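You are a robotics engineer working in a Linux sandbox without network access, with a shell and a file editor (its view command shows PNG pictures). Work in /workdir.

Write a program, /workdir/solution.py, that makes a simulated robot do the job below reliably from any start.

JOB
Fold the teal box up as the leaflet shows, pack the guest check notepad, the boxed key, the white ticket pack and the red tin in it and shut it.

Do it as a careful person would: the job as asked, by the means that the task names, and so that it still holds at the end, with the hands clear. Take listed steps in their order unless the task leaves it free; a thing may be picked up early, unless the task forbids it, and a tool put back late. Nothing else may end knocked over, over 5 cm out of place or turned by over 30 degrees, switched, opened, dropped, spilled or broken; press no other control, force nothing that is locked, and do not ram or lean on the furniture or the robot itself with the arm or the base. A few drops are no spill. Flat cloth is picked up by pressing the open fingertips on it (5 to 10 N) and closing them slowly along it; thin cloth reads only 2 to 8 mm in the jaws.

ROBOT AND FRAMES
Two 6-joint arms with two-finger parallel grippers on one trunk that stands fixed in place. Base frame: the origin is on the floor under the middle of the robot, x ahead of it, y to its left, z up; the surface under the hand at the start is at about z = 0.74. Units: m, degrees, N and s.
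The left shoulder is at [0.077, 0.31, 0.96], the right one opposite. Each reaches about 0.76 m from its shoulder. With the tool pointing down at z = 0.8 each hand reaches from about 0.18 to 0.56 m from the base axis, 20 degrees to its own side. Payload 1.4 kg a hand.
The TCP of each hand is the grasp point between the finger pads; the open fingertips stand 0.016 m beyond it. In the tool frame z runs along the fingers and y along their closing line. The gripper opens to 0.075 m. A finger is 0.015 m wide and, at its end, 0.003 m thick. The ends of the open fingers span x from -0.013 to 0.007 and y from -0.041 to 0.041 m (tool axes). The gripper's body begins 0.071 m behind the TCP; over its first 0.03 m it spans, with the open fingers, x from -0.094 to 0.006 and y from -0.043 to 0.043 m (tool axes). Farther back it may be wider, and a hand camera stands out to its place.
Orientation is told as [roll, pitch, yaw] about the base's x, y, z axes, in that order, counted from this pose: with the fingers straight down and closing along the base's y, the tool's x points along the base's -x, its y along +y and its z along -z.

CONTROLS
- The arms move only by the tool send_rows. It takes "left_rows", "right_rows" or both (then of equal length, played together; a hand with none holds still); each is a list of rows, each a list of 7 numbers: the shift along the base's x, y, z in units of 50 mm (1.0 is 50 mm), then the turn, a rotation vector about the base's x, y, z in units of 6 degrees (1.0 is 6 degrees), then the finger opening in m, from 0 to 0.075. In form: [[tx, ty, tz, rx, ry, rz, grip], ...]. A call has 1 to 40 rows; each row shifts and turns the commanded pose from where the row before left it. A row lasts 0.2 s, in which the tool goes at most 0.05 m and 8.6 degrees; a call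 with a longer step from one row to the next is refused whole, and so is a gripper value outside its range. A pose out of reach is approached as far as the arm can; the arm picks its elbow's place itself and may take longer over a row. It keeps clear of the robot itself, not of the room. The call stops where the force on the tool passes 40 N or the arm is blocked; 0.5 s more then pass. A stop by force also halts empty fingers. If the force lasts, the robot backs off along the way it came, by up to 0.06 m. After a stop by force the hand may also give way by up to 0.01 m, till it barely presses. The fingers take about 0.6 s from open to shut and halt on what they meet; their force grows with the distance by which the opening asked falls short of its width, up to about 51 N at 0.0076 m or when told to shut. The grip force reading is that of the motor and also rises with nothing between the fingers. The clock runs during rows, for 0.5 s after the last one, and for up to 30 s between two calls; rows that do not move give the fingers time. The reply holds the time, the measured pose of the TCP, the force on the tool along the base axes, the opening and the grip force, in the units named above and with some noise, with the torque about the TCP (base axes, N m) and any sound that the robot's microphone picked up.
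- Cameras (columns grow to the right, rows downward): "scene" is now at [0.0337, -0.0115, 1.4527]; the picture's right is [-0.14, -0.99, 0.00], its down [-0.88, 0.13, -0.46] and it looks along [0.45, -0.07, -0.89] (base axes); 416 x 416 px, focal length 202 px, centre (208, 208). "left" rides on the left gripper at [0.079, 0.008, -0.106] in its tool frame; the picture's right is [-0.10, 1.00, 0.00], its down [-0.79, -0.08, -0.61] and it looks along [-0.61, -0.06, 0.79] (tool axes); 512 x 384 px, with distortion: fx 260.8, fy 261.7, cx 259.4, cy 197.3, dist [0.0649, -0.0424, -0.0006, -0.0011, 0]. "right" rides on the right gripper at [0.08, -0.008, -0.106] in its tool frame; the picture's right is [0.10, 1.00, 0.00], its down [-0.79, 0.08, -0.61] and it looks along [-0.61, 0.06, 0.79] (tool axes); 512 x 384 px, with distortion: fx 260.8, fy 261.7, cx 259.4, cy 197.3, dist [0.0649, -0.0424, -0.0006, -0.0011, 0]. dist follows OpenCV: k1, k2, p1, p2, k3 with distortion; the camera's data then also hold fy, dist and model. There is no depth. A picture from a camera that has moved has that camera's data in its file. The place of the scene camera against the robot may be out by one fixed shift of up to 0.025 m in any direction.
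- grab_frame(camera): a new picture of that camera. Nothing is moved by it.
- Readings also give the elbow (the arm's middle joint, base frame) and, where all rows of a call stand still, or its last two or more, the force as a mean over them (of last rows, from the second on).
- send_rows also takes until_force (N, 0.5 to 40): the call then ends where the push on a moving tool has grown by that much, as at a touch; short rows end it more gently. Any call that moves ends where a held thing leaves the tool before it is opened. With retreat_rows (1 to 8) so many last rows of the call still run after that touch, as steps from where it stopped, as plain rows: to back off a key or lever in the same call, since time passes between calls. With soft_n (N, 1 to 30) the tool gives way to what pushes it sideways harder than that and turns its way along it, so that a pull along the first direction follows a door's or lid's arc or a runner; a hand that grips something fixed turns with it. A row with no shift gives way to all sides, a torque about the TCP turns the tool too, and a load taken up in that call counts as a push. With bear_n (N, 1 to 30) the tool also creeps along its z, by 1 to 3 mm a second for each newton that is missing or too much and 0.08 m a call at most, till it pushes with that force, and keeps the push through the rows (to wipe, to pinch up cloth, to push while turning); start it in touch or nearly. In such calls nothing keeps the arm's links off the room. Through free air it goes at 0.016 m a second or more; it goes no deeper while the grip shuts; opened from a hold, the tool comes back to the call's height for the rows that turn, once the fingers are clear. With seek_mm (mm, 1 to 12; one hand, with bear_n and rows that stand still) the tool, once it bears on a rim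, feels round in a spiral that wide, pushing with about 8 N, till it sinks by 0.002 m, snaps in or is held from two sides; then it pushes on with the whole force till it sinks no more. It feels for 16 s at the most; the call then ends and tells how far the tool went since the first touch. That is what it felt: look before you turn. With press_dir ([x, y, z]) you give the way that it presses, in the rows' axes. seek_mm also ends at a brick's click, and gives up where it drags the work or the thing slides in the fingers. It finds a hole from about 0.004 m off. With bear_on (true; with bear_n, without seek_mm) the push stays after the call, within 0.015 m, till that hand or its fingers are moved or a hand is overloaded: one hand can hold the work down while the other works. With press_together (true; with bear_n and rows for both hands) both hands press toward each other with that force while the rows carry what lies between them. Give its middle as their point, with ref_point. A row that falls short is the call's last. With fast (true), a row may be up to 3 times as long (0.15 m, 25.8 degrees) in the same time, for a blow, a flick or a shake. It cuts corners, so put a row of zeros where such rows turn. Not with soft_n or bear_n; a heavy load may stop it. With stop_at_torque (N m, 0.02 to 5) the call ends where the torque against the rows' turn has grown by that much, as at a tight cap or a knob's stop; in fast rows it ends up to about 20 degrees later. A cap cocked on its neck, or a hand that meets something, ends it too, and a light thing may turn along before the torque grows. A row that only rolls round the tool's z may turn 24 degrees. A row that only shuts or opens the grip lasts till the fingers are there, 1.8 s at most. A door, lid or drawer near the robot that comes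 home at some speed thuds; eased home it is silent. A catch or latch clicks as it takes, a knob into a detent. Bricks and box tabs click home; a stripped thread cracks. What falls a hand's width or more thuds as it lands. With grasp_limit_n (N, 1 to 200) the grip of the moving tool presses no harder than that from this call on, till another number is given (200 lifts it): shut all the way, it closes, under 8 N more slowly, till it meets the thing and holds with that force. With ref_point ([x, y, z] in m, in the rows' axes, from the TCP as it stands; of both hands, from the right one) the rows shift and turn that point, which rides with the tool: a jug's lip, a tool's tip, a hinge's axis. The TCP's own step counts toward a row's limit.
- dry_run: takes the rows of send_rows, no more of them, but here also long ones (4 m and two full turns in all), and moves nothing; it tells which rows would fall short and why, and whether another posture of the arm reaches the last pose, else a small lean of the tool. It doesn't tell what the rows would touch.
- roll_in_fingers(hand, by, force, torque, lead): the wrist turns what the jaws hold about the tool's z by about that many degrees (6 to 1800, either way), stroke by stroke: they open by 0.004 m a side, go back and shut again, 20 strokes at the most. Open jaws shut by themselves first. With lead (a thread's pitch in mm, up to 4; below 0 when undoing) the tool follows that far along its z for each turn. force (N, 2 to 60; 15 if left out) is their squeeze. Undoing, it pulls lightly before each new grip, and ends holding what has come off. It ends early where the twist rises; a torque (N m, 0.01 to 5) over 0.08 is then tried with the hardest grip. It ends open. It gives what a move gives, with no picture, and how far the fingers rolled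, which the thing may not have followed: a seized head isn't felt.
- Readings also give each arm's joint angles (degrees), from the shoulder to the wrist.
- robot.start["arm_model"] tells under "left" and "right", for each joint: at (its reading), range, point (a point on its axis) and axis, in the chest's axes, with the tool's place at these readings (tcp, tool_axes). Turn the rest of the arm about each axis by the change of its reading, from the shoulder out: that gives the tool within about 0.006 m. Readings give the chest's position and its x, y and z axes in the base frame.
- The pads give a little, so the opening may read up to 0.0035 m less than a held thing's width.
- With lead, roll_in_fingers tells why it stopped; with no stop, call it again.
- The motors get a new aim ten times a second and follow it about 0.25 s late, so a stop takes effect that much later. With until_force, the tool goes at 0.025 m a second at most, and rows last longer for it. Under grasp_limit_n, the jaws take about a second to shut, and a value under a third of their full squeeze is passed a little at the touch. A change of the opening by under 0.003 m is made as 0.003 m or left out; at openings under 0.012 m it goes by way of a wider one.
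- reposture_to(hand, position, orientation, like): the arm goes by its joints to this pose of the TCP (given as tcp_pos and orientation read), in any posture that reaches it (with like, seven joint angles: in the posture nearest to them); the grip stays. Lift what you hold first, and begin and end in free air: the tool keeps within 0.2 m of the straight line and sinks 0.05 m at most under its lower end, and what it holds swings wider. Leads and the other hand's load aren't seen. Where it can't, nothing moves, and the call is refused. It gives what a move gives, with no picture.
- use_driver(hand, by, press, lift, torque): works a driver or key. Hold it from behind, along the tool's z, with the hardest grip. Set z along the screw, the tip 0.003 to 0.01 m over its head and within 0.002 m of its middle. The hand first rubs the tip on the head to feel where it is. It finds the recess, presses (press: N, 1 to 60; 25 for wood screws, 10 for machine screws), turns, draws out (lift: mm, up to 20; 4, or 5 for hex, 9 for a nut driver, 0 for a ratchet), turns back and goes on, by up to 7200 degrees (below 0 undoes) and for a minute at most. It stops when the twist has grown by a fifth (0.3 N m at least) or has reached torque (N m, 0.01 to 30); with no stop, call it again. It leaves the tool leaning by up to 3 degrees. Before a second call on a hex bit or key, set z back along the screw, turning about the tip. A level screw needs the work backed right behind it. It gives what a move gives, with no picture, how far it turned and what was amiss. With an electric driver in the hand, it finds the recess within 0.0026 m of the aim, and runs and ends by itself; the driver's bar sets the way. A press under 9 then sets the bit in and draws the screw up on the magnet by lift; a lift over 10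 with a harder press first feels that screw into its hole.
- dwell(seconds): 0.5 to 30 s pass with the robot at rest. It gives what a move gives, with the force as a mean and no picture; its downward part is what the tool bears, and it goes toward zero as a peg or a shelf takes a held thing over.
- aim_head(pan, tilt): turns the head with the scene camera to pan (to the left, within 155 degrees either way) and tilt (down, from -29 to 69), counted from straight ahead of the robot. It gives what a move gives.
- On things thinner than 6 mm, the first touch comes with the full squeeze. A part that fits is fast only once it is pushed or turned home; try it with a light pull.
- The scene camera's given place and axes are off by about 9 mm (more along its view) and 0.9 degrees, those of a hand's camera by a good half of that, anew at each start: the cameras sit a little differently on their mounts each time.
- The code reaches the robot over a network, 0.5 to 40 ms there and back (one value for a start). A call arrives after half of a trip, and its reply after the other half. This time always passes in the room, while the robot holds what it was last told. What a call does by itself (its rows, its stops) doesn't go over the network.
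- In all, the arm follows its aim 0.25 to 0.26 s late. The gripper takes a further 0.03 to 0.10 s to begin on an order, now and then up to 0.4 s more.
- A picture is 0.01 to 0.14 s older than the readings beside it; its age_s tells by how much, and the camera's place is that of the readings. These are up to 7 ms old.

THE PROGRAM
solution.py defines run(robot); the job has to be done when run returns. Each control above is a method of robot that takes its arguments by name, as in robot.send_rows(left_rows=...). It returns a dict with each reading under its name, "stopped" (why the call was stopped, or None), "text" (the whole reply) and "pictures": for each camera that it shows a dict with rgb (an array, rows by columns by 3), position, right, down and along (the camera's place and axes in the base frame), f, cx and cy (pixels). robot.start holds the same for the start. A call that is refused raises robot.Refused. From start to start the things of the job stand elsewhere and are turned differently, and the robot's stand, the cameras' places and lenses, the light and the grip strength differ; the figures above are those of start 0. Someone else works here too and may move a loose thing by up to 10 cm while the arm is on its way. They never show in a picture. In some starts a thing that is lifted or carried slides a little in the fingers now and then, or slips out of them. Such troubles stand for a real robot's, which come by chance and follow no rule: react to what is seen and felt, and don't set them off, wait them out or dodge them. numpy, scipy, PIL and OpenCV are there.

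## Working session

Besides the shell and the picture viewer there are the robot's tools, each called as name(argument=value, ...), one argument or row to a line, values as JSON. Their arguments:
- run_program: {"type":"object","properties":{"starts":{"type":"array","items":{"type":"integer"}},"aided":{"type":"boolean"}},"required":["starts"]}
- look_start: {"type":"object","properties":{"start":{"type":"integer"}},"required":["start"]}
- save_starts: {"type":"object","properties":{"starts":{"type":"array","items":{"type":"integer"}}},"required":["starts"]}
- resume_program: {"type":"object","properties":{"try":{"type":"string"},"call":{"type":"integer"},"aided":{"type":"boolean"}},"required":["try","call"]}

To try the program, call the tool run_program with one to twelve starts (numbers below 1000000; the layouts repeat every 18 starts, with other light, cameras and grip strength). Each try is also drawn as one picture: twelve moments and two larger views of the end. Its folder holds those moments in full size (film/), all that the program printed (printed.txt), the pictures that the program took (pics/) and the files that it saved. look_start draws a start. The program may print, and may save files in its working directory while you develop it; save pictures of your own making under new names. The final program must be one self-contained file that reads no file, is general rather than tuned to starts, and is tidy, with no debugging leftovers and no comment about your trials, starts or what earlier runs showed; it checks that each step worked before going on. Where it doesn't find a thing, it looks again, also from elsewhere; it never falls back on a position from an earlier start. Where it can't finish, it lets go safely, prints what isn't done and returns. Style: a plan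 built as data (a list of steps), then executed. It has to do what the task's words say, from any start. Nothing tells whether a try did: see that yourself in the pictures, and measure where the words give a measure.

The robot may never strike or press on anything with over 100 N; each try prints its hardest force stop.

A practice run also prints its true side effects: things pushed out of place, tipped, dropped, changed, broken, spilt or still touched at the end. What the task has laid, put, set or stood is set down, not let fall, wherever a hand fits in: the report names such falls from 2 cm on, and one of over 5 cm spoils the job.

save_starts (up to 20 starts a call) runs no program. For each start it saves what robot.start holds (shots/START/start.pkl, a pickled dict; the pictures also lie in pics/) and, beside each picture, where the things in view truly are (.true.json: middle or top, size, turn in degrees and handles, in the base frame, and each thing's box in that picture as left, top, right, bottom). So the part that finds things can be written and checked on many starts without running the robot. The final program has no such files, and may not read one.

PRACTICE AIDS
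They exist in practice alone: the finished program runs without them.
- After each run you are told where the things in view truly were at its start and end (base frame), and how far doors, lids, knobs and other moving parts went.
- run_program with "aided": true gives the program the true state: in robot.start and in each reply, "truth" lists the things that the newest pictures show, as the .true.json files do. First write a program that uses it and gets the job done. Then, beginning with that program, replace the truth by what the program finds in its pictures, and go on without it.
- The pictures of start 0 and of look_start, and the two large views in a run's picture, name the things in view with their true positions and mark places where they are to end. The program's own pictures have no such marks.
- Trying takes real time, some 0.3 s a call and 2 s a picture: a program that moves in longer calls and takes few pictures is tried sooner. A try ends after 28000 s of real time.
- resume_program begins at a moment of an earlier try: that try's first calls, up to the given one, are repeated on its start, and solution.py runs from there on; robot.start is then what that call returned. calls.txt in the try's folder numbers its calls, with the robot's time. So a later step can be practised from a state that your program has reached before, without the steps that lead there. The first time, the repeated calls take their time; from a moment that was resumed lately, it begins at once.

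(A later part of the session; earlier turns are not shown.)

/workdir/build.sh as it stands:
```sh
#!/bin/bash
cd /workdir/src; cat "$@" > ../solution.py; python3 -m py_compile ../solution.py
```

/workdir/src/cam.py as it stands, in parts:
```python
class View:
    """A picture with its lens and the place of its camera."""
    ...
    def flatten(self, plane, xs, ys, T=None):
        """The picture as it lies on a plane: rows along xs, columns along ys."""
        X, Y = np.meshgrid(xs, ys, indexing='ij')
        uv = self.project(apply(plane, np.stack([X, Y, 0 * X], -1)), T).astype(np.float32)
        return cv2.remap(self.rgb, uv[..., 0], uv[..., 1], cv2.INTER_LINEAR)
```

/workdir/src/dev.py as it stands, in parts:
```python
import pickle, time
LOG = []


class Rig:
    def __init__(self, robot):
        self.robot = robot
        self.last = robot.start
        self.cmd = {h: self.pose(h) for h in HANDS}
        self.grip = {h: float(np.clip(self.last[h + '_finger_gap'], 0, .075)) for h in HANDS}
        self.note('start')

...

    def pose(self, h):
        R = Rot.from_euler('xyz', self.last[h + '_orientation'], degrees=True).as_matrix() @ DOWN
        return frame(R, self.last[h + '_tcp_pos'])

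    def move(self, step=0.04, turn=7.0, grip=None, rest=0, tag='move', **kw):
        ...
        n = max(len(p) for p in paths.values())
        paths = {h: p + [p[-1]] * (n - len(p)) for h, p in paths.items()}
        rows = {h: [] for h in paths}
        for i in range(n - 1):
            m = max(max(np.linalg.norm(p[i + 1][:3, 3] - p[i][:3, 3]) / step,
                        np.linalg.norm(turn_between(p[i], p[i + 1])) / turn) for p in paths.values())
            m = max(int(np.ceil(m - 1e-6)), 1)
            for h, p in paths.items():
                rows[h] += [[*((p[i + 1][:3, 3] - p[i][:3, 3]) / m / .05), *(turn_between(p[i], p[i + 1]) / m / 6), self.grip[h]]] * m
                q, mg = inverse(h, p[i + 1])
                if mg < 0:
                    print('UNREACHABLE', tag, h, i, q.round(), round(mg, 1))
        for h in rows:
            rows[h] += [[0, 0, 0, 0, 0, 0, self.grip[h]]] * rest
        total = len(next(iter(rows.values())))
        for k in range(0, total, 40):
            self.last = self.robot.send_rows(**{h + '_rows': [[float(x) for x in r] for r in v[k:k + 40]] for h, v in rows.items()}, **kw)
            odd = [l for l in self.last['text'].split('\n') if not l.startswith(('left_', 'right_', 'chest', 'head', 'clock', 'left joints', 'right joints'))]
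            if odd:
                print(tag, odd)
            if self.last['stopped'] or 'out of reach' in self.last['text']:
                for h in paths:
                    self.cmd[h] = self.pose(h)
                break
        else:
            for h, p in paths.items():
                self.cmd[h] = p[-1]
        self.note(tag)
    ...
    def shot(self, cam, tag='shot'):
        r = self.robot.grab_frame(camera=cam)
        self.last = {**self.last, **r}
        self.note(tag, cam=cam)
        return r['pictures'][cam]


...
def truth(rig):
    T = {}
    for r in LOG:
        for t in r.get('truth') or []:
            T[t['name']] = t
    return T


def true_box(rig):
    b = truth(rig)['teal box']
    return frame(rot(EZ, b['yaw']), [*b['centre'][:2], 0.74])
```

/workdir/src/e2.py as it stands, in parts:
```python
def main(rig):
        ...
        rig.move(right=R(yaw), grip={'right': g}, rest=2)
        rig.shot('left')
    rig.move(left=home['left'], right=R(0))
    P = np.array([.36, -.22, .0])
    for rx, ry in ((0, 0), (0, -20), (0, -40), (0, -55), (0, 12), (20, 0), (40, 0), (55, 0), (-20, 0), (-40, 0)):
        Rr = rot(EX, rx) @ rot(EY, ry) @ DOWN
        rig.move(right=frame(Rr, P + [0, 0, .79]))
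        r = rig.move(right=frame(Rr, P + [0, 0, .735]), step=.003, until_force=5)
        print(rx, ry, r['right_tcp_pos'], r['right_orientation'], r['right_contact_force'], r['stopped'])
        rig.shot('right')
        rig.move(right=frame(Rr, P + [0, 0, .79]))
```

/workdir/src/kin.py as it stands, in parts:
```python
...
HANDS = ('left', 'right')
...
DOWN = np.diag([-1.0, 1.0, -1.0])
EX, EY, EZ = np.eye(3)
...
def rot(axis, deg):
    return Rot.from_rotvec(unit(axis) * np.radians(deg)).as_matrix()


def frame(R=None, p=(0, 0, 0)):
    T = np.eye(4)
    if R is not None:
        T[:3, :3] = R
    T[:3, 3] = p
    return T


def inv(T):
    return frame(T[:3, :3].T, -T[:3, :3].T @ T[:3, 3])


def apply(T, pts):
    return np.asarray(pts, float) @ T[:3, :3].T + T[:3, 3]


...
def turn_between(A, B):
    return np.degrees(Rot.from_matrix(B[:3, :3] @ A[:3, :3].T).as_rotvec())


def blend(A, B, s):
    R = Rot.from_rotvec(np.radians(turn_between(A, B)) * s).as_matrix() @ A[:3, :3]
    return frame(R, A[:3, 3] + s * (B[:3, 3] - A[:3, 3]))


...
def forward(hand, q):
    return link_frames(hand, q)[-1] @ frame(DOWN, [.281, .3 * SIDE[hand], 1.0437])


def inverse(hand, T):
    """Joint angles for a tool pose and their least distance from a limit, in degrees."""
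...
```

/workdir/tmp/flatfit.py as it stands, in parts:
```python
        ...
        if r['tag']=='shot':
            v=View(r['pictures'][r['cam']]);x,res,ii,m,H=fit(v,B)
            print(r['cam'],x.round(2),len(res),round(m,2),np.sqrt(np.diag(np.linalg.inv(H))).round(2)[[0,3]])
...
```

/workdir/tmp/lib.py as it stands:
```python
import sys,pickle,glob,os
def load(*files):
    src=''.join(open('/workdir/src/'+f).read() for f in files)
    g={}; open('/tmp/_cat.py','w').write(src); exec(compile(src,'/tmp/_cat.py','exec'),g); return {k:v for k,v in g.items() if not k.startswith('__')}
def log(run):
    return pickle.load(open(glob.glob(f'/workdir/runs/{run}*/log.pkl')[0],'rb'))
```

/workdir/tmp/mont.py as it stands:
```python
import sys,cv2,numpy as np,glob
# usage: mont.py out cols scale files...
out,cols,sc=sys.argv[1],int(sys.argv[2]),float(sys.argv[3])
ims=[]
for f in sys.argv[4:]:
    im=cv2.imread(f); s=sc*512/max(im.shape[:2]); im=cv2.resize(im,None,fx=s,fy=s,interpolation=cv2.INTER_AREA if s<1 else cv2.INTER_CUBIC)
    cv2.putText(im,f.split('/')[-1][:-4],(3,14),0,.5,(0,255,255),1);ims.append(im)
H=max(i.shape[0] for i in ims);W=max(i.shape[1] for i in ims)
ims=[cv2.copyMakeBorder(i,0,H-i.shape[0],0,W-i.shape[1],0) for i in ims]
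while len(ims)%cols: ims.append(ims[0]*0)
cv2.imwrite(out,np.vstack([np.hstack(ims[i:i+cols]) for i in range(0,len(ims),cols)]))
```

View /workdir/tmp/a.png

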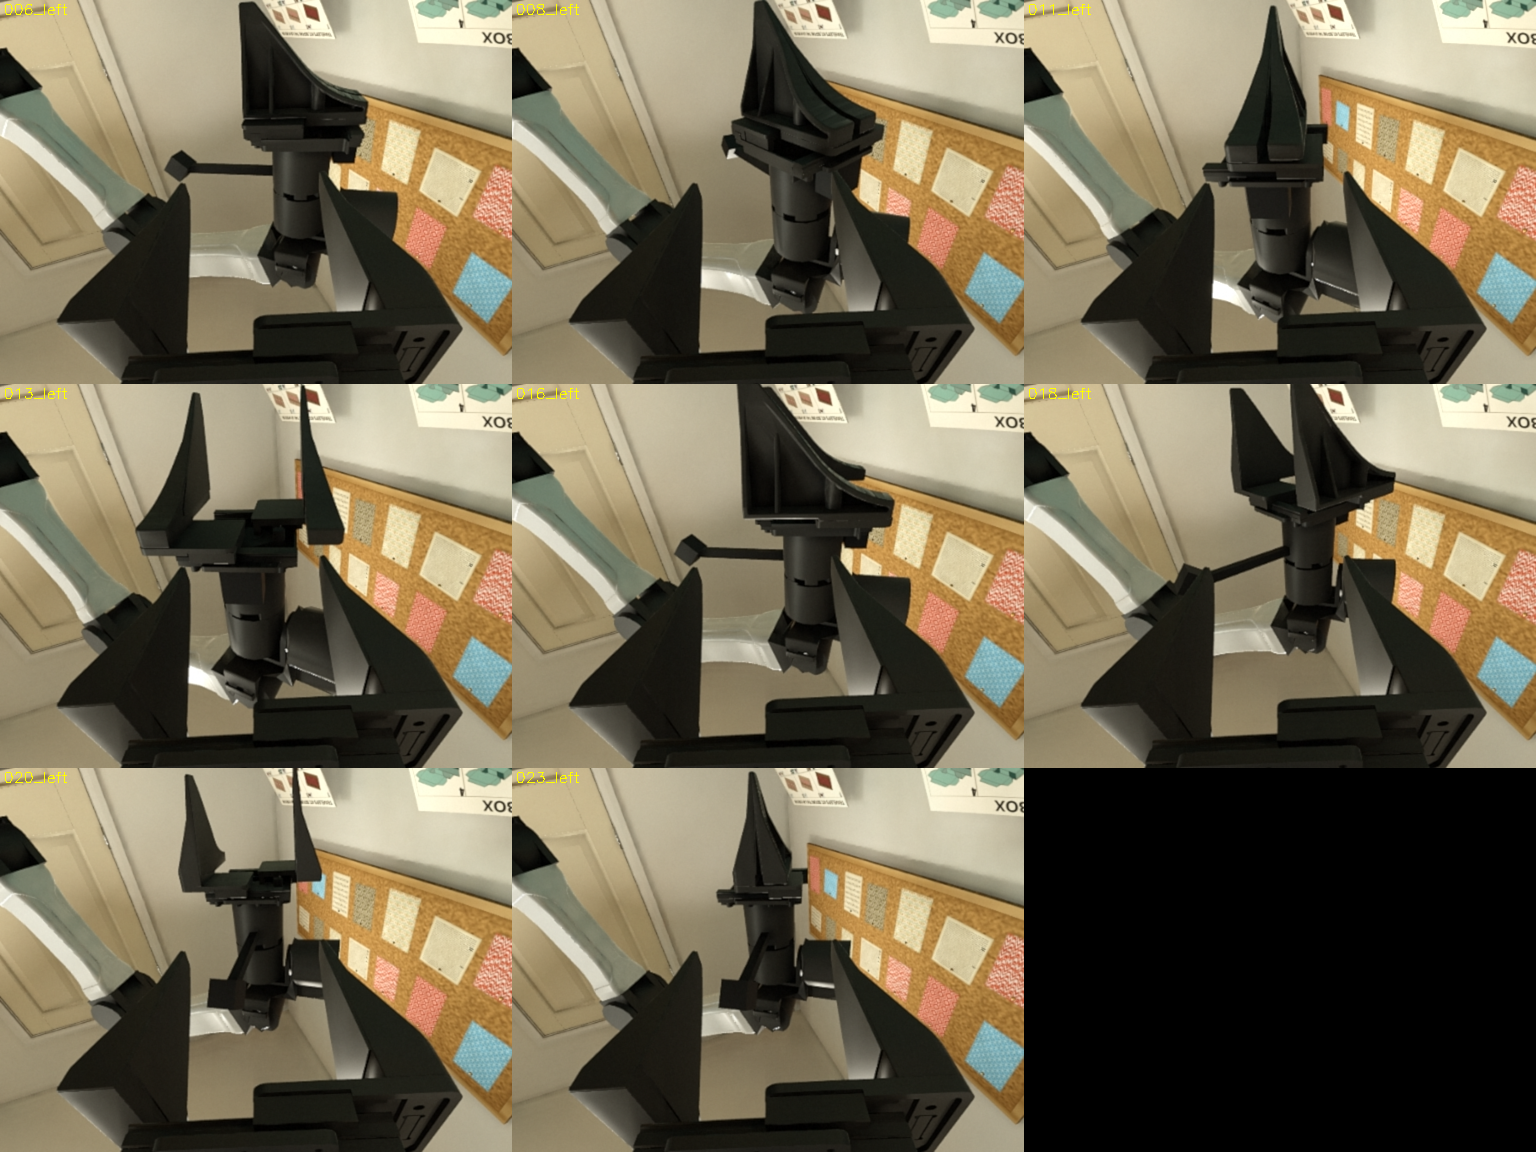

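```bash
cd /workdir/tmp; cat > fing.py <<'E'
from lib import *
globals().update(load('kin.py','cam.py'))
L=log('005')
CAL={'left':([-0.48,0.11,1.12,-2.45,-1.74,0.58],[3.02,-2.27,-7.25,-0.28,0.04,-0.05]),'right':([1.27,-0.79,0.71,-2.69,1.82,-3.63],[-1.13,-3.77,-4.73,-0.21,-0.61,-0.5])}
def rd(r,h): return frame(Rot.from_euler('xyz',r[h+'_orientation'],degrees=True).as_matrix()@DOWN,r[h+'_tcp_pos'])
def tr(r,h): return forward(h,inverse(h,rd(r,h))[0]+CAL[h][0])
S=[r for r in L if r['tag']=='shot']
out=[]
for k,pl in((0,frame(np.array([[0,1,0],[0,0,1],[1,0,0]]),[0,0,0])),(2,frame(np.array([[0,0,-1],[0,1,0],[1,0,0]]),[-.005,0,0])),(6,frame(np.array([[0,0,-1],[0,1,0],[1,0,0]]),[.006,0,0]))):
    r=S[k];v=View(r['pictures']['left']);p=np.array(CAL['left'][1])
    C=tr(r,'left')@inv(rd(r,'left'))@v.T@frame(Rot.from_rotvec(np.radians(p[3:])).as_matrix(),p[:3]/1000)
    print(apply(inv(tr(r,'right')),C[:3,3]))
    a=np.arange(-.2,.03,.0004);b=np.arange(-.11,.11,.0004)
    im=(255*(v.flatten(tr(r,'right')@pl,a,b,C)/255)**.6).astype(np.uint8)
    for z in np.arange(-.2,.03,.02):
        u=int((z+.2)/.0004);cv2.line(im,(0,u),(600,u),(0,120,255));cv2.putText(im,f'{z*1000:.0f}',(0,u),0,.4,(255,0,0))
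    for z in np.arange(-.1,.11,.02):
        u=int((z+.11)/.0004);cv2.line(im,(u,0),(u,600),(0,120,255));cv2.putText(im,f'{z*1000:.0f}',(u,20),0,.4,(255,0,0))
    out.append(im)
cv2.imwrite('a.png',np.hstack(out)[...,::-1])
for r in S[8:]:
    T=tr(r,'right');print(r['right_orientation'],((T[2,3]-.742)*1000).round(1),(-T[2,:3]).round(3))
E
python3 fing.py
```

```text
[-0.03294015  0.24367699  0.00793352]
[-0.23890473 -0.03078514  0.01191354]
[0.23771585 0.03958021 0.00621443]
[-0.3, 0.0, 0.0] 16.0 [0.053 0.029 0.998]
[0.4, -19.8, 0.2] 16.2 [0.388 0.034 0.921]
[0.0, -40.4, 0.0] 15.0 [0.686 0.05  0.726]
[0.1, -54.7, -0.1] 17.1 [0.843 0.05  0.535]
[-0.6, 12.0, -0.1] 17.8 [-0.157  0.021  0.987]
[20.1, 0.0, 0.0] 16.5 [ 0.07  -0.313  0.947]
[40.1, -0.1, -0.1] 15.1 [ 0.086 -0.612  0.786]
[55.8, 0.0, -0.1] 14.0 [ 0.093 -0.8    0.593]
[-20.6, 0.0, 0.4] 16.0 [0.033 0.365 0.93 ]
[-40.0, 0.1, -0.2] 14.8 [0.014 0.646 0.763]
```

View /workdir/tmp/a.png

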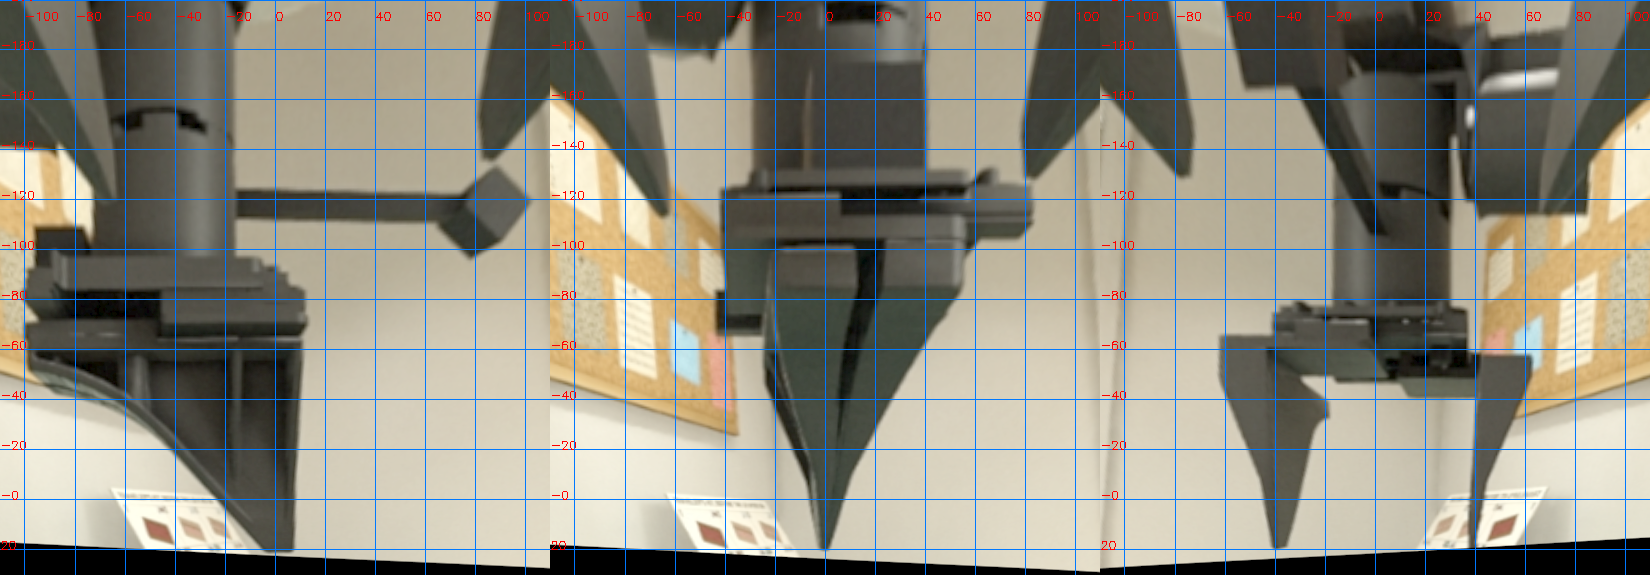

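```bash
cd /workdir; python3 - <<'E'
s=open('src/dev.py').read()
s=s.replace('''    def pose(self, h):
        R = Rot''','''    def real(self, h, T):
        return forward(h, inverse(h, T)[0] + self.off[h])

    def motor(self, h, T):
        return forward(h, inverse(h, T)[0] - self.off[h])

    def pose(self, h):
        return self.real(h, self.read(h))

    def read(self, h):
        R = Rot''')
s=s.replace("        self.last = robot.start\n","        self.last = robot.start\n        self.off = {h: np.array(OFF[h]) for h in HANDS}\n")
s=s.replace("LOG = []","LOG = []\nOFF = {'left': [-0.48,0.11,1.12,-2.45,-1.74,0.58], 'right': [1.27,-0.79,0.71,-2.69,1.82,-3.63]}")
s=s.replace('''                rows[h] += [[*((p[i + 1][:3, 3] - p[i][:3, 3]) / m / .05), *(turn_between(p[i], p[i + 1]) / m / 6), self.grip[h]]] * m
''','''                M = [self.motor(h, blend(p[i], p[i + 1], j / m)) for j in range(m + 1)]
                rows[h] += [[*((b[:3, 3] - a[:3, 3]) / .05), *(turn_between(a, b) / 6), self.grip[h]] for a, b in zip(M, M[1:])]
''')
s=s.replace("print(tag, odd)","print(tag, [o[:90] for o in odd])")
s+='''

def tell(rig, tag, *names, cam='scene'):
    rig.shot(cam, tag=tag)
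    T = {t['name']: t for t in rig.last['truth']}
    b = T.get('teal box', {})
    print(tag, b.get('centre'), b.get('yaw'), b.get('tilt'), {n: T.get('teal box ' + n, {}).get('now') for n in names},
          *[(h[0], rig.last[h + '_contact_force'], rig.last[h + '_finger_gap']) for h in HANDS])


def tip(R, p, at=(0, 0, .016)):
    return frame(R, np.asarray(p) - R @ np.asarray(at))
'''
open('src/dev.py','w').write(s)
E
cat > src/e3.py <<'E'


def main(rig):
    B = true_box(rig)
    Bm = B[:3, :3]
    rig.move(right=frame(DOWN, [.3, -.3, .9]))
    # left holds the floor
    RL = rot(EZ, -60) @ rot(EY, -30) @ DOWN
    hold = apply(B, [0.02, .04, .002])
    rig.move(left=[tip(RL, [.35, .1, .9]), tip(RL, hold + [0, 0, .03])], grip={'left': 0})
    rig.move(left=tip(RL, hold + [0, 0, -.008]), step=.01, rest=2)
    tell(rig, 'held', 'left side')
    # right lifts the near side
    def RR(tilt):
        return Bm @ rot(EY, -tilt) @ rot(EZ, 90) @ DOWN
    sgn = np.sign((RR(0).T @ Bm @ -EX)[1])
    at = (0, sgn * .0375, .016)
    def at_box(x, z, tilt=15):
        return tip(RR(tilt), apply(B, [x, -.04, z]), at)
    rig.move(right=at_box(-.166, .03))
    rig.move(right=at_box(-.166, -.001), step=.01, rest=1)
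    print('tip', apply(inv(B) @ rig.pose('right'), at))
    rig.move(right=at_box(-.152, 0.0), step=.003, rest=1)
    print('tip', apply(inv(B) @ rig.pose('right'), at))
    tell(rig, 'pressed', 'left side', cam='right')
    for a in (5, 10, 20, 30):
        rig.move(right=at_box(-.101 - .051 * np.cos(np.radians(a)), .055 * np.sin(np.radians(a)), 15 + a / 2), step=.003, rest=1)
        print('tip', apply(inv(B) @ rig.pose('right'), at))
        tell(rig, f'arc {a}', 'left side', cam='right')
    for x, z in ((-.13, .015), (-.115, .015), (-.105, .015)):
        rig.move(right=at_box(x, z, 15), step=.005, rest=1)
        tell(rig, f'push {x}', 'left side', cam='right')
    rig.move(right=at_box(-.14, .015, 0), step=.01, rest=1)
    tell(rig, 'back', 'left side', cam='right')
    for t in (0, -10, -20, -30):
        rig.move(right=at_box(-.102 - .02 * np.tan(np.radians(t)), .02, t), step=.01, rest=1)
        tell(rig, f'tilt {t}', 'left side', cam='right')
        rig.move(right=at_box(-.135, .02, 0), step=.01, rest=1)
        tell(rig, 'back', 'left side', cam='right')
    for k in range(2):
        rig.robot.dwell(seconds=10)
        tell(rig, 'later', 'left side', cam='right')
E
./build.sh kin.py dev.py e3.py
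```

```text
(no output)
```

run_program(
  starts=[15],
  aided=true,
)

```text
start 15: the program ran to its end; ended at 46 s after 44 calls; force stops 0; side effects: order box is still touched; picture: runs/006_start15/film.png
truly, at the start (base frame, m): teal box middle [0.387, -0.188, 0.741], turned -18.0 degrees; guest check notepad middle [0.439, 0.121, 0.75], turned -90.0 degrees; teal box inside top [0.387, -0.186, 0.742], turned -18.0 degrees; boxed key middle [0.315, 0.125, 0.748], turned 63.0 degrees; white ticket pack middle [0.612, 0.144, 0.748], turned 91.0 degrees; red tin middle [0.598, 0.233, 0.748], turned 119.0 degrees; teal box left back ear middle [0.297, -0.051, 0.741], turned to 0.0 degrees (shut 90.0, open 0.0); teal box left side middle [0.265, -0.147, 0.741], turned to 0.0 degrees (shut 90.0, open 0.0); teal box back wall middle [0.419, -0.09, 0.741], turned to -0.0 degrees (shut 90.0, open 0.0); teal box left lid wing middle [0.338, 0.044, 0.741], turned to 0.0 degrees (shut 90.0, open 0.0); teal box lid middle [0.449, 0.003, 0.741], turned to -0.0 degrees (shut 90.0, open 0.0); teal box left front ear middle [0.233, -0.244, 0.741], turned to 0.0 degrees (shut 90.0, open 0.0); teal box front wall middle [0.355, -0.285, 0.741], turned to -0.0 degrees (shut 90.0, open 0.0); teal box wall top middle [0.346, -0.313, 0.741], turned to -0.0 degrees (shut 90.0, open 0.0); teal box right back ear middle [0.54, -0.131, 0.741], turned to 0.0 degrees (shut 90.0, open 0.0); teal box right side middle [0.509, -0.228, 0.741], turned to -0.0 degrees (shut 90.0, open 0.0)
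truly, at the end (base frame, m): teal box middle [0.387, -0.188, 0.741], turned -18.0 degrees; guest check notepad middle [0.44, 0.121, 0.75], turned -90.0 degrees; teal box inside top [0.387, -0.187, 0.742], turned -18.0 degrees; boxed key middle [0.315, 0.125, 0.748], turned 63.0 degrees; white ticket pack middle [0.612, 0.144, 0.748], turned 91.0 degrees; teal box back wall middle [0.419, -0.091, 0.741], turned to 0.0 degrees (shut 90.0, open 0.0); teal box left front ear middle [0.233, -0.244, 0.741], turned to -0.0 degrees (shut 90.0, open 0.0); teal box left side middle [0.265, -0.148, 0.741], turned to 0.0 degrees (shut 90.0, open 0.0); teal box right side middle [0.509, -0.228, 0.741], turned to 0.0 degrees (shut 90.0, open 0.0); teal box right back ear middle [0.54, -0.131, 0.741], turned to 0.0 degrees (shut 90.0, open 0.0); teal box front wall middle [0.355, -0.285, 0.741], turned to -0.0 degrees (shut 90.0, open 0.0); teal box wall top middle [0.346, -0.313, 0.741], turned to -0.0 degrees (shut 90.0, open 0.0); teal box left back ear middle [0.297, -0.051, 0.741], turned to 0.0 degrees (shut 90.0, open 0.0); teal box lid middle [0.45, 0.003, 0.741], turned to -0.0 degrees (shut 90.0, open 0.0); teal box inner wall middle [0.337, -0.341, 0.741], turned to 0.0 degrees (shut 90.0, open 0.0); teal box right lid wing middle [0.564, -0.031, 0.741], turned to 0.0 degrees (shut 90.0, open 0.0)
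truly, parts that move: teal box left back ear turns from 90 (shut) to 0 (open) degrees: 0 at the start, 0 to 0 on the way, 0 at the end; teal box left side turns from 90 (shut) to 0 (open) degrees: 0 at the start, 0 to 0 on the way, 0 at the end; teal box back wall turns from 90 (shut) to 0 (open) degrees: -0 at the start, -0 to -0 on the way, 0 at the end; teal box left lid wing turns from 90 (shut) to 0 (open) degrees: 0 at the start, 0 to 0 on the way, 0 at the end; teal box lid turns from 90 (shut) to 0 (open) degrees: -0 at the start, -0 to -0 on the way, -0 at the end; teal box left front ear turns from 90 (shut) to 0 (open) degrees: 0 at the start, 0 to 0 on the way, -0 at the end; teal box front wall turns from 90 (shut) to 0 (open) degrees: -0 at the start, -0 to -0 on the way, -0 at the end; teal box wall top turns from 90 (shut) to 0 (open) degrees: -0 at the start, -0 to -0 on the way, -0 at the end
.741] -18.0 0 {'left side': 0.0} ('l', [0.0, 0.9, 1.5], 0.0) ('r', [-0.1, -0.6, 0.5], 0.075)
move ['right hand out of reach, approached as far as the arm can: row 1 (row 1: the arm would mee']
push -0.105 [0.387, -0.188, 0.741] -18.0 0 {'left side': 0.0} ('l', [0.5, 1.1, 2.9], 0.0) ('r', [-0.2, 0.0, 0.1], 0.075)
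move ['right hand out of reach, approached as far as the arm can: row 1 (row 1: the arm would mee']
back [0.387, -0.188, 0.741] -18.0 0 {'left side': 0.0} ('l', [-0.7, 1.8, 2.3], 0.0) ('r', [-0.1, -0.3, -0.6], 0.075)
move ['right hand out of reach, approached as far as the arm can: row 1 (row 1: the arm would mee']
tilt 0 [0.387, -0.188, 0.741] -18.0 0 {'left side': 0.0} ('l', [-0.6, 0.7, 2.2], 0.0) ('r', [-0.9, 0.9, 0.2], 0.075)
move ['right hand out of reach, approached as far as the arm can: row 1 (row 1: the arm would mee']
back [0.387, -0.188, 0.741] -18.0 0 {'left side': 0.0} ('l', [-1.2, 1.7, 1.8], 0.0) ('r', [0.3, 0.0, 0.2], 0.075)
move ['right hand out of reach, approached as far as the arm can: row 1 (row 1: the arm would mee']
tilt -10 [0.387, -0.188, 0.741] -18.0 0 {'left side': 0.0} ('l', [0.6, 1.4, 1.6], 0.0) ('r', [-0.5, -0.7, 0.2], 0.075)
move ['right hand out of reach, approached as far as the arm can: row 1 (row 1: the arm would mee']
back [0.387, -0.188, 0.741] -18.0 0 {'left side': 0.0} ('l', [0.1, 0.6, 2.8], 0.0) ('r', [0.0, -0.1, 0.6], 0.075)
move ['right hand out of reach, approached as far as the arm can: row 2 (row 2: the arm would mee']
tilt -20 [0.387, -0.188, 0.741] -18.0 0 {'left side': 0.0} ('l', [-0.6, 0.9, 2.6], 0.0) ('r', [-1.4, -0.9, -1.5], 0.075)
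move ['right hand out of reach, approached as far as the arm can: row 1 (row 1: the arm would mee']
back [0.387, -0.188, 0.741] -18.0 0 {'left side': 0.0} ('l', [-0.6, 1.3, 1.8], 0.0) ('r', [0.1, -0.1, -0.1], 0.075)
move ['right hand out of reach, approached as far as the arm can: row 1 (row 1: the arm would mee']
tilt -30 [0.387, -0.188, 0.741] -18.0 0 {'left side': 0.0} ('l', [-1.3, 1.2, 3.4], 0.0) ('r', [-2.5, -0.2, -0.7], 0.075)
move ['right hand out of reach, approached as far as the arm can: row 1 (row 1: the arm would mee']
back [0.387, -0.188, 0.741] -18.0 0 {'left side': 0.0} ('l', [0.0, 1.5, 1.4], 0.0) ('r', [-0.6, 0.5, -0.3], 0.075)
later [0.387, -0.188, 0.741] -18.0 0 {'left side': 0.0} ('l', [0.0, 1.5, 1.4], 0.0) ('r', [-0.6, 0.5, -0.3], 0.075)
later [0.387, -0.188, 0.741] -18.0 0 {'left side': 0.0} ('l', [0.0, 1.5, 1.4], 0.0) ('r', [-0.6, 0.5, -0.3], 0.075)
```

```bash
cd /workdir; head -5 runs/006_start15/printed.txt | cut -c1-200; cd tmp; python3 -c "
from lib import *
L=log('006')
for r in L[:8]:
    print(r['tag'],[l for l in r['text'].split('\n') if 'reach' in l], r['left_tcp_pos'],r['right_tcp_pos'],r['right_orientation'],r['left_contact_force'],r['cmd']['left'][:3,3].round(4))
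"; cd ..; python3 tmp/mont.py tmp/a.png 2 1 runs/006_start15/film/11* $(ls runs/006_start15/pics/*right.png | tail -1)
```

```text
held [0.387, -0.188, 0.741] -18.0 0 {'left side': 0.0} ('l', [-0.9, 1.3, 2.3], 0.0) ('r', [0.5, 0.6, 0.7], 0.075)
move ['right hand out of reach, approached as far as the arm can: row 7 (row 7: the arm would mee']
move ['right hand out of reach, approached as far as the arm can: row 1 (row 1: the arm would mee']
tip [-0.12629736 -0.06187056  0.08015723]
move ['right hand out of reach, approached as far as the arm can: row 3 (row 3: the arm would mee']
start [] [0.258, 0.4671, 1.0104] [0.3195, -0.0958, 0.9725] [-0.3, 0.0, 0.1] [0.0, -0.2, -0.8] [0.2646 0.4677 1.0035]
move [] [0.2581, 0.467, 1.0105] [0.2902, -0.2998, 0.9017] [1.3, 2.8, -5.2] [-0.7, -0.4, -0.2] [0.2646 0.4677 1.0035]
move [] [0.412, -0.1435, 0.79] [0.29, -0.2999, 0.9018] [1.4, 2.9, -5.0] [-4.0, 5.2, -0.4] [ 0.4144 -0.1492  0.7859]
move [] [0.414, -0.1475, 0.7591] [0.29, -0.2997, 0.9018] [1.4, 2.9, -5.0] [-0.9, 1.3, 2.3] [ 0.4144 -0.1492  0.7479]
held [] [0.414, -0.1475, 0.7591] [0.29, -0.2997, 0.9018] [1.4, 2.9, -5.0] [-0.9, 1.3, 2.3] [ 0.4144 -0.1492  0.7479]
move ['right hand out of reach, approached as far as the arm can: row 7 (row 7: the arm would meet the other arm; short by 0.01 m and 5.0 degrees)'] [0.414, -0.1475, 0.7591] [0.26, -0.2358, 0.8411] [-5.9, -0.8, 36.2] [0.0, 0.8, 1.8] [ 0.4144 -0.1492  0.7479]
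move ['right hand out of reach, approached as far as the arm can: row 1 (row 1: the arm would meet the other arm; short by 0.009 m and 3.0 degrees)'] [0.4141, -0.1475, 0.7591] [0.26, -0.2358, 0.8411] [-5.9, -0.8, 36.2] [-1.1, 0.6, 1.3] [ 0.4144 -0.1492  0.7479]
move ['right hand out of reach, approached as far as the arm can: row 3 (row 3: the arm would meet the other arm; short by 0.003 m and 1.0 degrees)'] [0.4141, -0.1475, 0.7591] [0.2598, -0.2354, 0.8399] [-6.1, -0.5, 36.6] [-0.8, 0.7, 1.6] [ 0.4144 -0.1492  0.7479]
```

View /workdir/tmp/a.png

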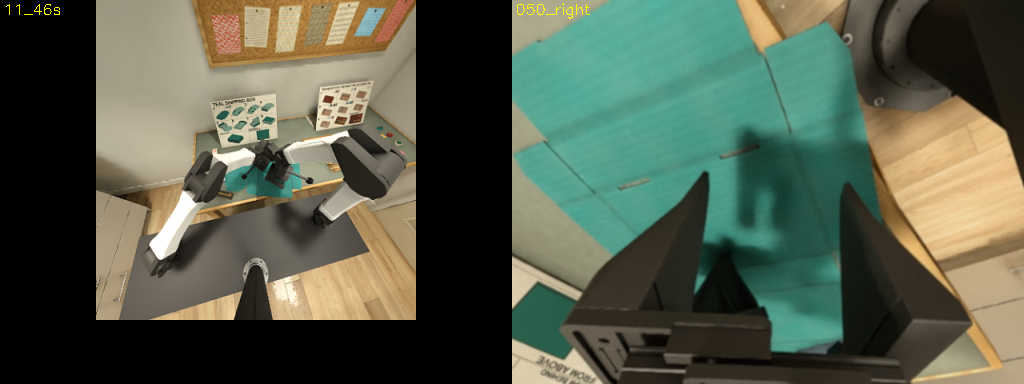

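```bash
cd /workdir; cat > src/e4.py <<'E'


def main(rig):
    B = true_box(rig)
    Bm = B[:3, :3]
    np.set_printoptions(precision=4, suppress=True)
    s = 1
    def RR(tilt):
        # tilt > 0 lifts the outer finger (wrist leans toward the floor panel)
        return Bm @ rot(EY, -s * tilt) @ rot(EZ, 90) @ DOWN
    sgn = np.sign((RR(0).T @ Bm @ EX)[1]) * s
    def P(x, z, tilt, g):
        return tip(RR(tilt), apply(B, [s * x, 0, z]), (0, -sgn * g / 2, .016))
    def show(tag):
        g = rig.last['right_finger_gap']
        T = inv(B) @ rig.pose('right')
        print('  in', apply(T, (0, -sgn * g / 2, .016)), 'out', apply(T, (0, sgn * g / 2, .016)), end=' ')
        tell(rig, tag, 'right side', cam='right')
    rig.move(right=[frame(DOWN, [.35, -.25, .9]), P(.088, .04, -2, .075)], rest=1)
    show('above')
    for z in (0, -.01, -.02):
        rig.move(right=P(.088, z, -2, .075), step=.01, rest=2)
        show(f'z {z}')
    for x, t, g in ((.088, -2, .066), (.090, 3, .062), (.092, 8, .058), (.094, 13, .054), (.096, 18, .048), (.098, 10, .035), (.099, 0, .02), (.099, 0, .0)):
        rig.move(right=P(x, -.02, t, g), grip={'right': g}, step=.01, rest=2)
        show(f'{x} {t} {g}')
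    rig.move(right=P(.1, .004, 0, 0), step=.01, rest=1)
    for t in (0, 10, 20, 30):
        rig.move(right=P(.1, .004, t, 0), grip={'right': 0.0}, step=.01, rest=2)
        show(f'tilt {t}')
        rig.move(right=P(.085, .006, 0, .06), grip={'right': .06}, step=.01, rest=3)
        show('open')
        rig.move(right=P(.1, .004, 0, 0), grip={'right': 0.0}, step=.01, rest=2)
    rig.move(right=P(.085, .006, 0, .06), grip={'right': .06}, step=.01, rest=3)
    for k in range(2):
        rig.robot.dwell(seconds=10)
        show('later')
E
./build.sh kin.py dev.py e4.py
```

```text
(no output)
```

run_program(
  starts=[15],
  aided=true,
)

```text
start 15: the program ran to its end; ended at 61 s after 50 calls; force stops 0; side effects: none; picture: runs/007_start15/film.png
truly, at the start (base frame, m): teal box middle [0.387, -0.188, 0.741], turned -18.0 degrees; guest check notepad middle [0.439, 0.121, 0.75], turned -90.0 degrees; teal box inside top [0.387, -0.186, 0.742], turned -18.0 degrees; boxed key middle [0.315, 0.125, 0.748], turned 63.0 degrees; white ticket pack middle [0.612, 0.144, 0.748], turned 91.0 degrees; red tin middle [0.598, 0.233, 0.748], turned 119.0 degrees; teal box left back ear middle [0.297, -0.051, 0.741], turned to 0.0 degrees (shut 90.0, open 0.0); teal box left side middle [0.265, -0.147, 0.741], turned to 0.0 degrees (shut 90.0, open 0.0); teal box back wall middle [0.419, -0.09, 0.741], turned to -0.0 degrees (shut 90.0, open 0.0); teal box left lid wing middle [0.338, 0.044, 0.741], turned to 0.0 degrees (shut 90.0, open 0.0); teal box lid middle [0.449, 0.003, 0.741], turned to -0.0 degrees (shut 90.0, open 0.0); teal box left front ear middle [0.233, -0.244, 0.741], turned to 0.0 degrees (shut 90.0, open 0.0); teal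 box front wall middle [0.355, -0.285, 0.741], turned to -0.0 degrees (shut 90.0, open 0.0); teal box wall top middle [0.346, -0.313, 0.741], turned to -0.0 degrees (shut 90.0, open 0.0); teal box right back ear middle [0.54, -0.131, 0.741], turned to 0.0 degrees (shut 90.0, open 0.0); teal box right side middle [0.509, -0.228, 0.741], turned to -0.0 degrees (shut 90.0, open 0.0)
truly, at the end (base frame, m): teal box middle [0.382, -0.183, 0.741], turned -19.0 degrees; guest check notepad middle [0.438, 0.124, 0.75], turned -90.0 degrees; teal box inside top [0.383, -0.182, 0.742], turned -19.0 degrees; boxed key middle [0.315, 0.125, 0.748], turned 63.0 degrees; white ticket pack middle [0.612, 0.144, 0.748], turned 91.0 degrees; red tin middle [0.598, 0.233, 0.748], turned 119.0 degrees; teal box right side middle [0.504, -0.224, 0.741], turned to 0.0 degrees (shut 90.0, open 0.0); teal box right front ear middle [0.472, -0.321, 0.741], turned to 0.3 degrees (shut 90.0, open 0.0); teal box right back ear middle [0.536, -0.128, 0.741], turned to 0.3 degrees (shut 90.0, open 0.0); teal box front wall middle [0.35, -0.28, 0.741], turned to 0.1 degrees (shut 90.0, open 0.0); teal box back wall middle [0.415, -0.087, 0.741], turned to 0.0 degrees (shut 90.0, open 0.0); teal box wall top middle [0.34, -0.309, 0.741], turned to 0.0 degrees (shut 90.0, open 0.0); teal box inner wall middle [0.331, -0.337, 0.741], turned to -0.0 degrees (shut 90.0, open 0.0); teal box right lid wing middle [0.56, -0.028, 0.741], turned to 0.1 degrees (shut 90.0, open 0.0); teal box lid middle [0.446, 0.007, 0.741], turned to -0.0 degrees (shut 90.0, open 0.0); teal box left side middle [0.26, -0.143, 0.741], turned to 0.2 degrees (shut 90.0, open 0.0)
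truly, parts that move: teal box left back ear turns from 90 (shut) to 0 (open) degrees: 0 at the start, 0 to 0 on the way, 0 at the end; teal box left side turns from 90 (shut) to 0 (open) degrees: 0 at the start, 0 to 0.2 on the way, 0.2 at the end; teal box back wall turns from 90 (shut) to 0 (open) degrees: -0 at the start, -0 to 0.1 on the way, 0 at the end; teal box left lid wing turns from 90 (shut) to 0 (open) degrees: 0 at the start, 0 to 0 on the way, 0 at the end; teal box lid turns from 90 (shut) to 0 (open) degrees: -0 at the start, -0.1 to -0 on the way, -0 at the end; teal box left front ear turns from 90 (shut) to 0 (open) degrees: 0 at the start, 0 to 0 on the way, 0 at the end; teal box front wall turns from 90 (shut) to 0 (open) degrees: -0 at the start, -0 to 0.2 on the way, 0.1 at the end; teal box wall top turns from 90 (shut) to 0 (open) degrees: -0 at the start, -0 to -0 on the way, 0 at the end
001 0.0018] out [0.1492 0.0003 0.0183] 0.096 18 0.048 [0.386, -0.187, 0.741] -18.0 0 {'right side': 0.4} ('l', [-0.3, -0.9, -0.5], 0.075) ('r', [-0.8, 0.6, 9.6], 0.0479)
  in [0.1076 0.0008 0.002 ] out [0.1415 0.001  0.0096] 0.098 10 0.035 [0.389, -0.188, 0.741] -18.0 0 {'right side': 0.4} ('l', [-0.3, 1.1, 0.1], 0.075) ('r', [-2.0, -0.7, 7.3], 0.0347)
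  in [0.112  0.0012 0.0021] out [0.1316 0.0013 0.0032] 0.099 0 0.02 [0.392, -0.19, 0.741] -17.0 0 {'right side': 0.4} ('l', [-0.4, 0.5, -0.1], 0.075) ('r', [-1.4, -0.5, 7.7], 0.0196)
  in [0.113  0.003  0.0021] out [0.113  0.003  0.0021] 0.099 0 0.0 [0.394, -0.191, 0.741] -17.0 0 {'right side': 0.4} ('l', [0.2, 0.9, 0.0], 0.075) ('r', [1.6, -0.5, 7.7], 0.0)
  in [ 0.1008 -0.0015  0.0033] out [ 0.1008 -0.0015  0.0033] tilt 0 [0.394, -0.191, 0.741] -17.0 0 {'right side': 0.4} ('l', [-0.4, 0.2, 0.6], 0.075) ('r', [0.9, -0.1, -0.5], 0.0)
  in [0.0859 0.0004 0.0085] out [0.1455 0.0003 0.0087] open [0.394, -0.191, 0.741] -17.0 0 {'right side': 0.4} ('l', [0.6, 0.5, -0.3], 0.075) ('r', [-1.0, -0.4, 0.4], 0.0596)
  in [ 0.0995 -0.0009  0.0033] out [ 0.0995 -0.0009  0.0033] tilt 10 [0.393, -0.191, 0.741] -17.0 0 {'right side': 0.4} ('l', [-0.1, -0.1, 0.4], 0.075) ('r', [1.5, 1.0, -0.8], 0.0)
  in [ 0.0849 -0.001   0.0087] out [ 0.1445 -0.0012  0.009 ] open [0.393, -0.191, 0.741] -17.0 0 {'right side': 0.4} ('l', [-0.3, 0.3, 0.3], 0.075) ('r', [-1.2, -0.2, 0.2], 0.0596)
  in [ 0.1011 -0.0007  0.003 ] out [ 0.1011 -0.0007  0.003 ] tilt 20 [0.393, -0.191, 0.741] -17.0 0 {'right side': 0.4} ('l', [0.5, -0.1, 0.1], 0.075) ('r', [0.7, 0.7, 0.1], 0.0)
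  in [ 0.083  -0.0006  0.0068] out [ 0.1435 -0.0008  0.007 ] open [0.389, -0.188, 0.741] -18.0 0 {'right side': 0.4} ('l', [0.1, 0.0, 0.3], 0.075) ('r', [-1.3, 0.1, -0.1], 0.0605)
  in [ 0.1011 -0.0005  0.0031] out [ 0.1011 -0.0005  0.0031] tilt 30 [0.388, -0.188, 0.741] -18.0 0 {'right side': 0.1} ('l', [-0.1, -0.3, 0.9], 0.075) ('r', [-0.2, 0.7, 0.7], 0.0)
  in [0.0847 0.0006 0.0084] out [0.1452 0.0006 0.0085] open [0.383, -0.184, 0.741] -18.0 0 {'right side': 0.2} ('l', [0.1, -0.2, -0.6], 0.075) ('r', [-0.1, -0.4, 0.1], 0.0605)
  in [0.0844 0.0009 0.0072] out [0.1449 0.0009 0.0076] later [0.382, -0.183, 0.741] -19.0 0 {'right side': 0.0} ('l', [-0.3, 0.0, 0.3], 0.075) ('r', [-2.2, 0.2, -0.1], 0.0605)
  in [0.0844 0.0009 0.0072] out [0.1449 0.0009 0.0076] later [0.382, -0.183, 0.741] -19.0 0 {'right side': 0.0} ('l', [-0.3, 0.0, 0.3], 0.075) ('r', [-2.2, 0.2, -0.1], 0.0605)
```

```bash
cd /workdir; d=$(ls -d runs/* | tail -1); head -14 $d/printed.txt | sed "s/('l'[^)]*)//" | cut -c1-200;  python3 tmp/mont.py tmp/a.png 4 .7 $(ls $d/pics/*right.png | sed -n 5,16p)
```

```text
  in [ 0.0897 -0.0002  0.0416] out [ 0.1647 -0.0005  0.0393] above [0.387, -0.188, 0.741] -18.0 0 {'right side': -0.0}  ('r', [0.2, 0.0, 0.9], 0.075)
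  in [0.0898 0.     0.0036] out [ 0.1647 -0.0001  0.0014] z 0 [0.387, -0.188, 0.741] -18.0 0 {'right side': -0.0}  ('r', [0.2, -0.7, 2.0], 0.075)
  in [ 0.0905 -0.0002  0.0031] out [ 0.1653 -0.0005  0.0011] z -0.01 [0.387, -0.188, 0.741] -18.0 0 {'right side': -0.0}  ('r', [-0.4, 0.4, 5.7], 0.0748)
  in [ 0.0905 -0.0002  0.0026] out [ 0.1653 -0.0005  0.0006] z -0.02 [0.387, -0.188, 0.741] -18.0 0 {'right side': 0.0}  ('r', [-1.2, 0.6, 7.2], 0.0748)
  in [0.0953 0.0002 0.0025] out [0.1619 0.0001 0.0017] 0.088 -2 0.066 [0.387, -0.187, 0.741] -18.0 0 {'right side': 1.2}  ('r', [1.5, 0.5, 8.5], 0.0666)
  in [0.0983 0.0005 0.0023] out [0.1603 0.0004 0.007 ] 0.09 3 0.062 [0.385, -0.187, 0.741] -18.0 0 {'right side': 6.7}  ('r', [0.7, -0.4, 8.8], 0.0622)
  in [0.1014 0.001  0.0021] out [0.1585 0.0009 0.0121] 0.092 8 0.058 [0.384, -0.186, 0.741] -19.0 0 {'right side': 0.4}  ('r', [0.5, 0.0, 8.6], 0.058)
  in [0.1027 0.0005 0.0022] out [0.1548 0.0005 0.0162] 0.094 13 0.054 [0.385, -0.187, 0.741] -18.0 0 {'right side': 0.4}  ('r', [0.0, 0.5, 8.9], 0.054)
  in [0.1042 0.0001 0.0018] out [0.1492 0.0003 0.0183] 0.096 18 0.048 [0.386, -0.187, 0.741] -18.0 0 {'right side': 0.4}  ('r', [-0.8, 0.6, 9.6], 0.0479)
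  in [0.1076 0.0008 0.002 ] out [0.1415 0.001  0.0096] 0.098 10 0.035 [0.389, -0.188, 0.741] -18.0 0 {'right side': 0.4}  ('r', [-2.0, -0.7, 7.3], 0.0347)
  in [0.112  0.0012 0.0021] out [0.1316 0.0013 0.0032] 0.099 0 0.02 [0.392, -0.19, 0.741] -17.0 0 {'right side': 0.4}  ('r', [-1.4, -0.5, 7.7], 0.0196)
  in [0.113  0.003  0.0021] out [0.113  0.003  0.0021] 0.099 0 0.0 [0.394, -0.191, 0.741] -17.0 0 {'right side': 0.4}  ('r', [1.6, -0.5, 7.7], 0.0)
  in [ 0.1008 -0.0015  0.0033] out [ 0.1008 -0.0015  0.0033] tilt 0 [0.394, -0.191, 0.741] -17.0 0 {'right side': 0.4}  ('r', [0.9, -0.1, -0.5], 0.0)
  in [0.0859 0.0004 0.0085] out [0.1455 0.0003 0.0087] open [0.394, -0.191, 0.741] -17.0 0 {'right side': 0.4}  ('r', [-1.0, -0.4, 0.4], 0.0596)
```

View /workdir/tmp/a.png

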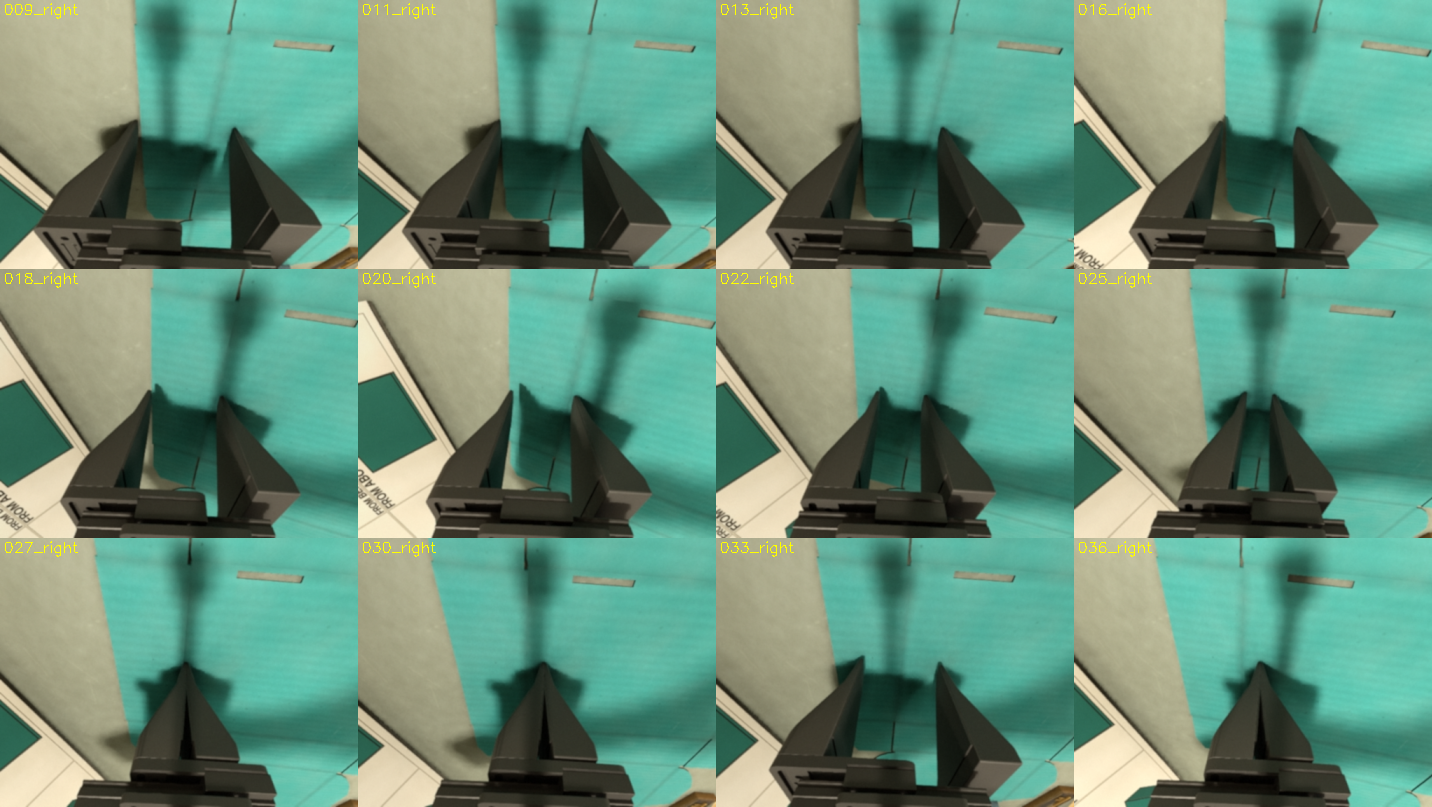

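```bash
cd /workdir; cat > src/e4.py <<'E'


def main(rig):
    B = true_box(rig) @ frame(None, [.004, 0, 0])
    Bm = B[:3, :3]
    np.set_printoptions(precision=4, suppress=True)
    s = 1
    def RR(tilt):
        return Bm @ rot(EY, -s * tilt) @ rot(EZ, 90) @ DOWN
    sgn = np.sign((RR(0).T @ Bm @ EX)[1]) * s
    def P(x, z, tilt, g):
        return tip(RR(tilt), apply(B, [s * x, 0, z]), (0, -sgn * g / 2, .016))
    def show(tag):
        g = rig.last['right_finger_gap']
        T = inv(B) @ rig.pose('right')
        rig.shot('right')
        t = truth(rig)
        print(tag, 'in', apply(T, (0, -sgn * g / 2, .016))[::2], 'out', apply(T, (0, sgn * g / 2, .016))[::2], 'side', t['teal box right side']['now'], t['teal box']['centre'], rig.last['right_contact_force'], g, rig.last['right_grip_force'])
    rig.move(right=[frame(DOWN, [.35, -.25, .9]), P(.087, .04, -2, .075)], rest=1)
    rig.move(right=P(.087, -.025, -2, .075), step=.01, rest=2)
    show('down')
    rig.move(right=P(.090, -.025, -2, .068), grip={'right': 0.0}, grasp_limit_n=4, rest=5)
    show('squeeze')
    for t in (5, 10, 20, 30, 40):
        rig.move(right=P(.090, -.025, t, rig.last['right_finger_gap']), turn=3, rest=1)
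        show(f'tilt {t}')
    rig.move(right=P(.090, -.025, 40, .075), grip={'right': .075}, rest=3)
    show('open')
    rig.move(right=P(.087, -.02, -2, .075), rest=3)
    show('upright')
    for g in (.06, .05, .04, .03, .02, .01, 0):
        rig.move(right=P(.092, -.015, -2, g), grip={'right': g}, grasp_limit_n=10, rest=3)
        show(f'close {g}')
    for t in (0, 15, 30, 45):
        rig.move(right=P(.098, .006, t, 0), grip={'right': 0.0}, step=.01, rest=2)
        show(f'tilt {t}')
        rig.move(right=[P(.08, .006, t, .06), P(.08, .006, 0, .06)], grip={'right': .06}, step=.005, rest=3)
        show('open')
        rig.move(right=P(.098, .006, 0, 0), grip={'right': 0.0}, step=.005, rest=4)
    rig.move(right=P(.08, .006, 0, .06), grip={'right': .06}, step=.01, rest=3)
    for k in range(2):
        show('later')
        rig.robot.dwell(seconds=15)
E
./build.sh kin.py dev.py e4.py
```

```text
(no output)
```

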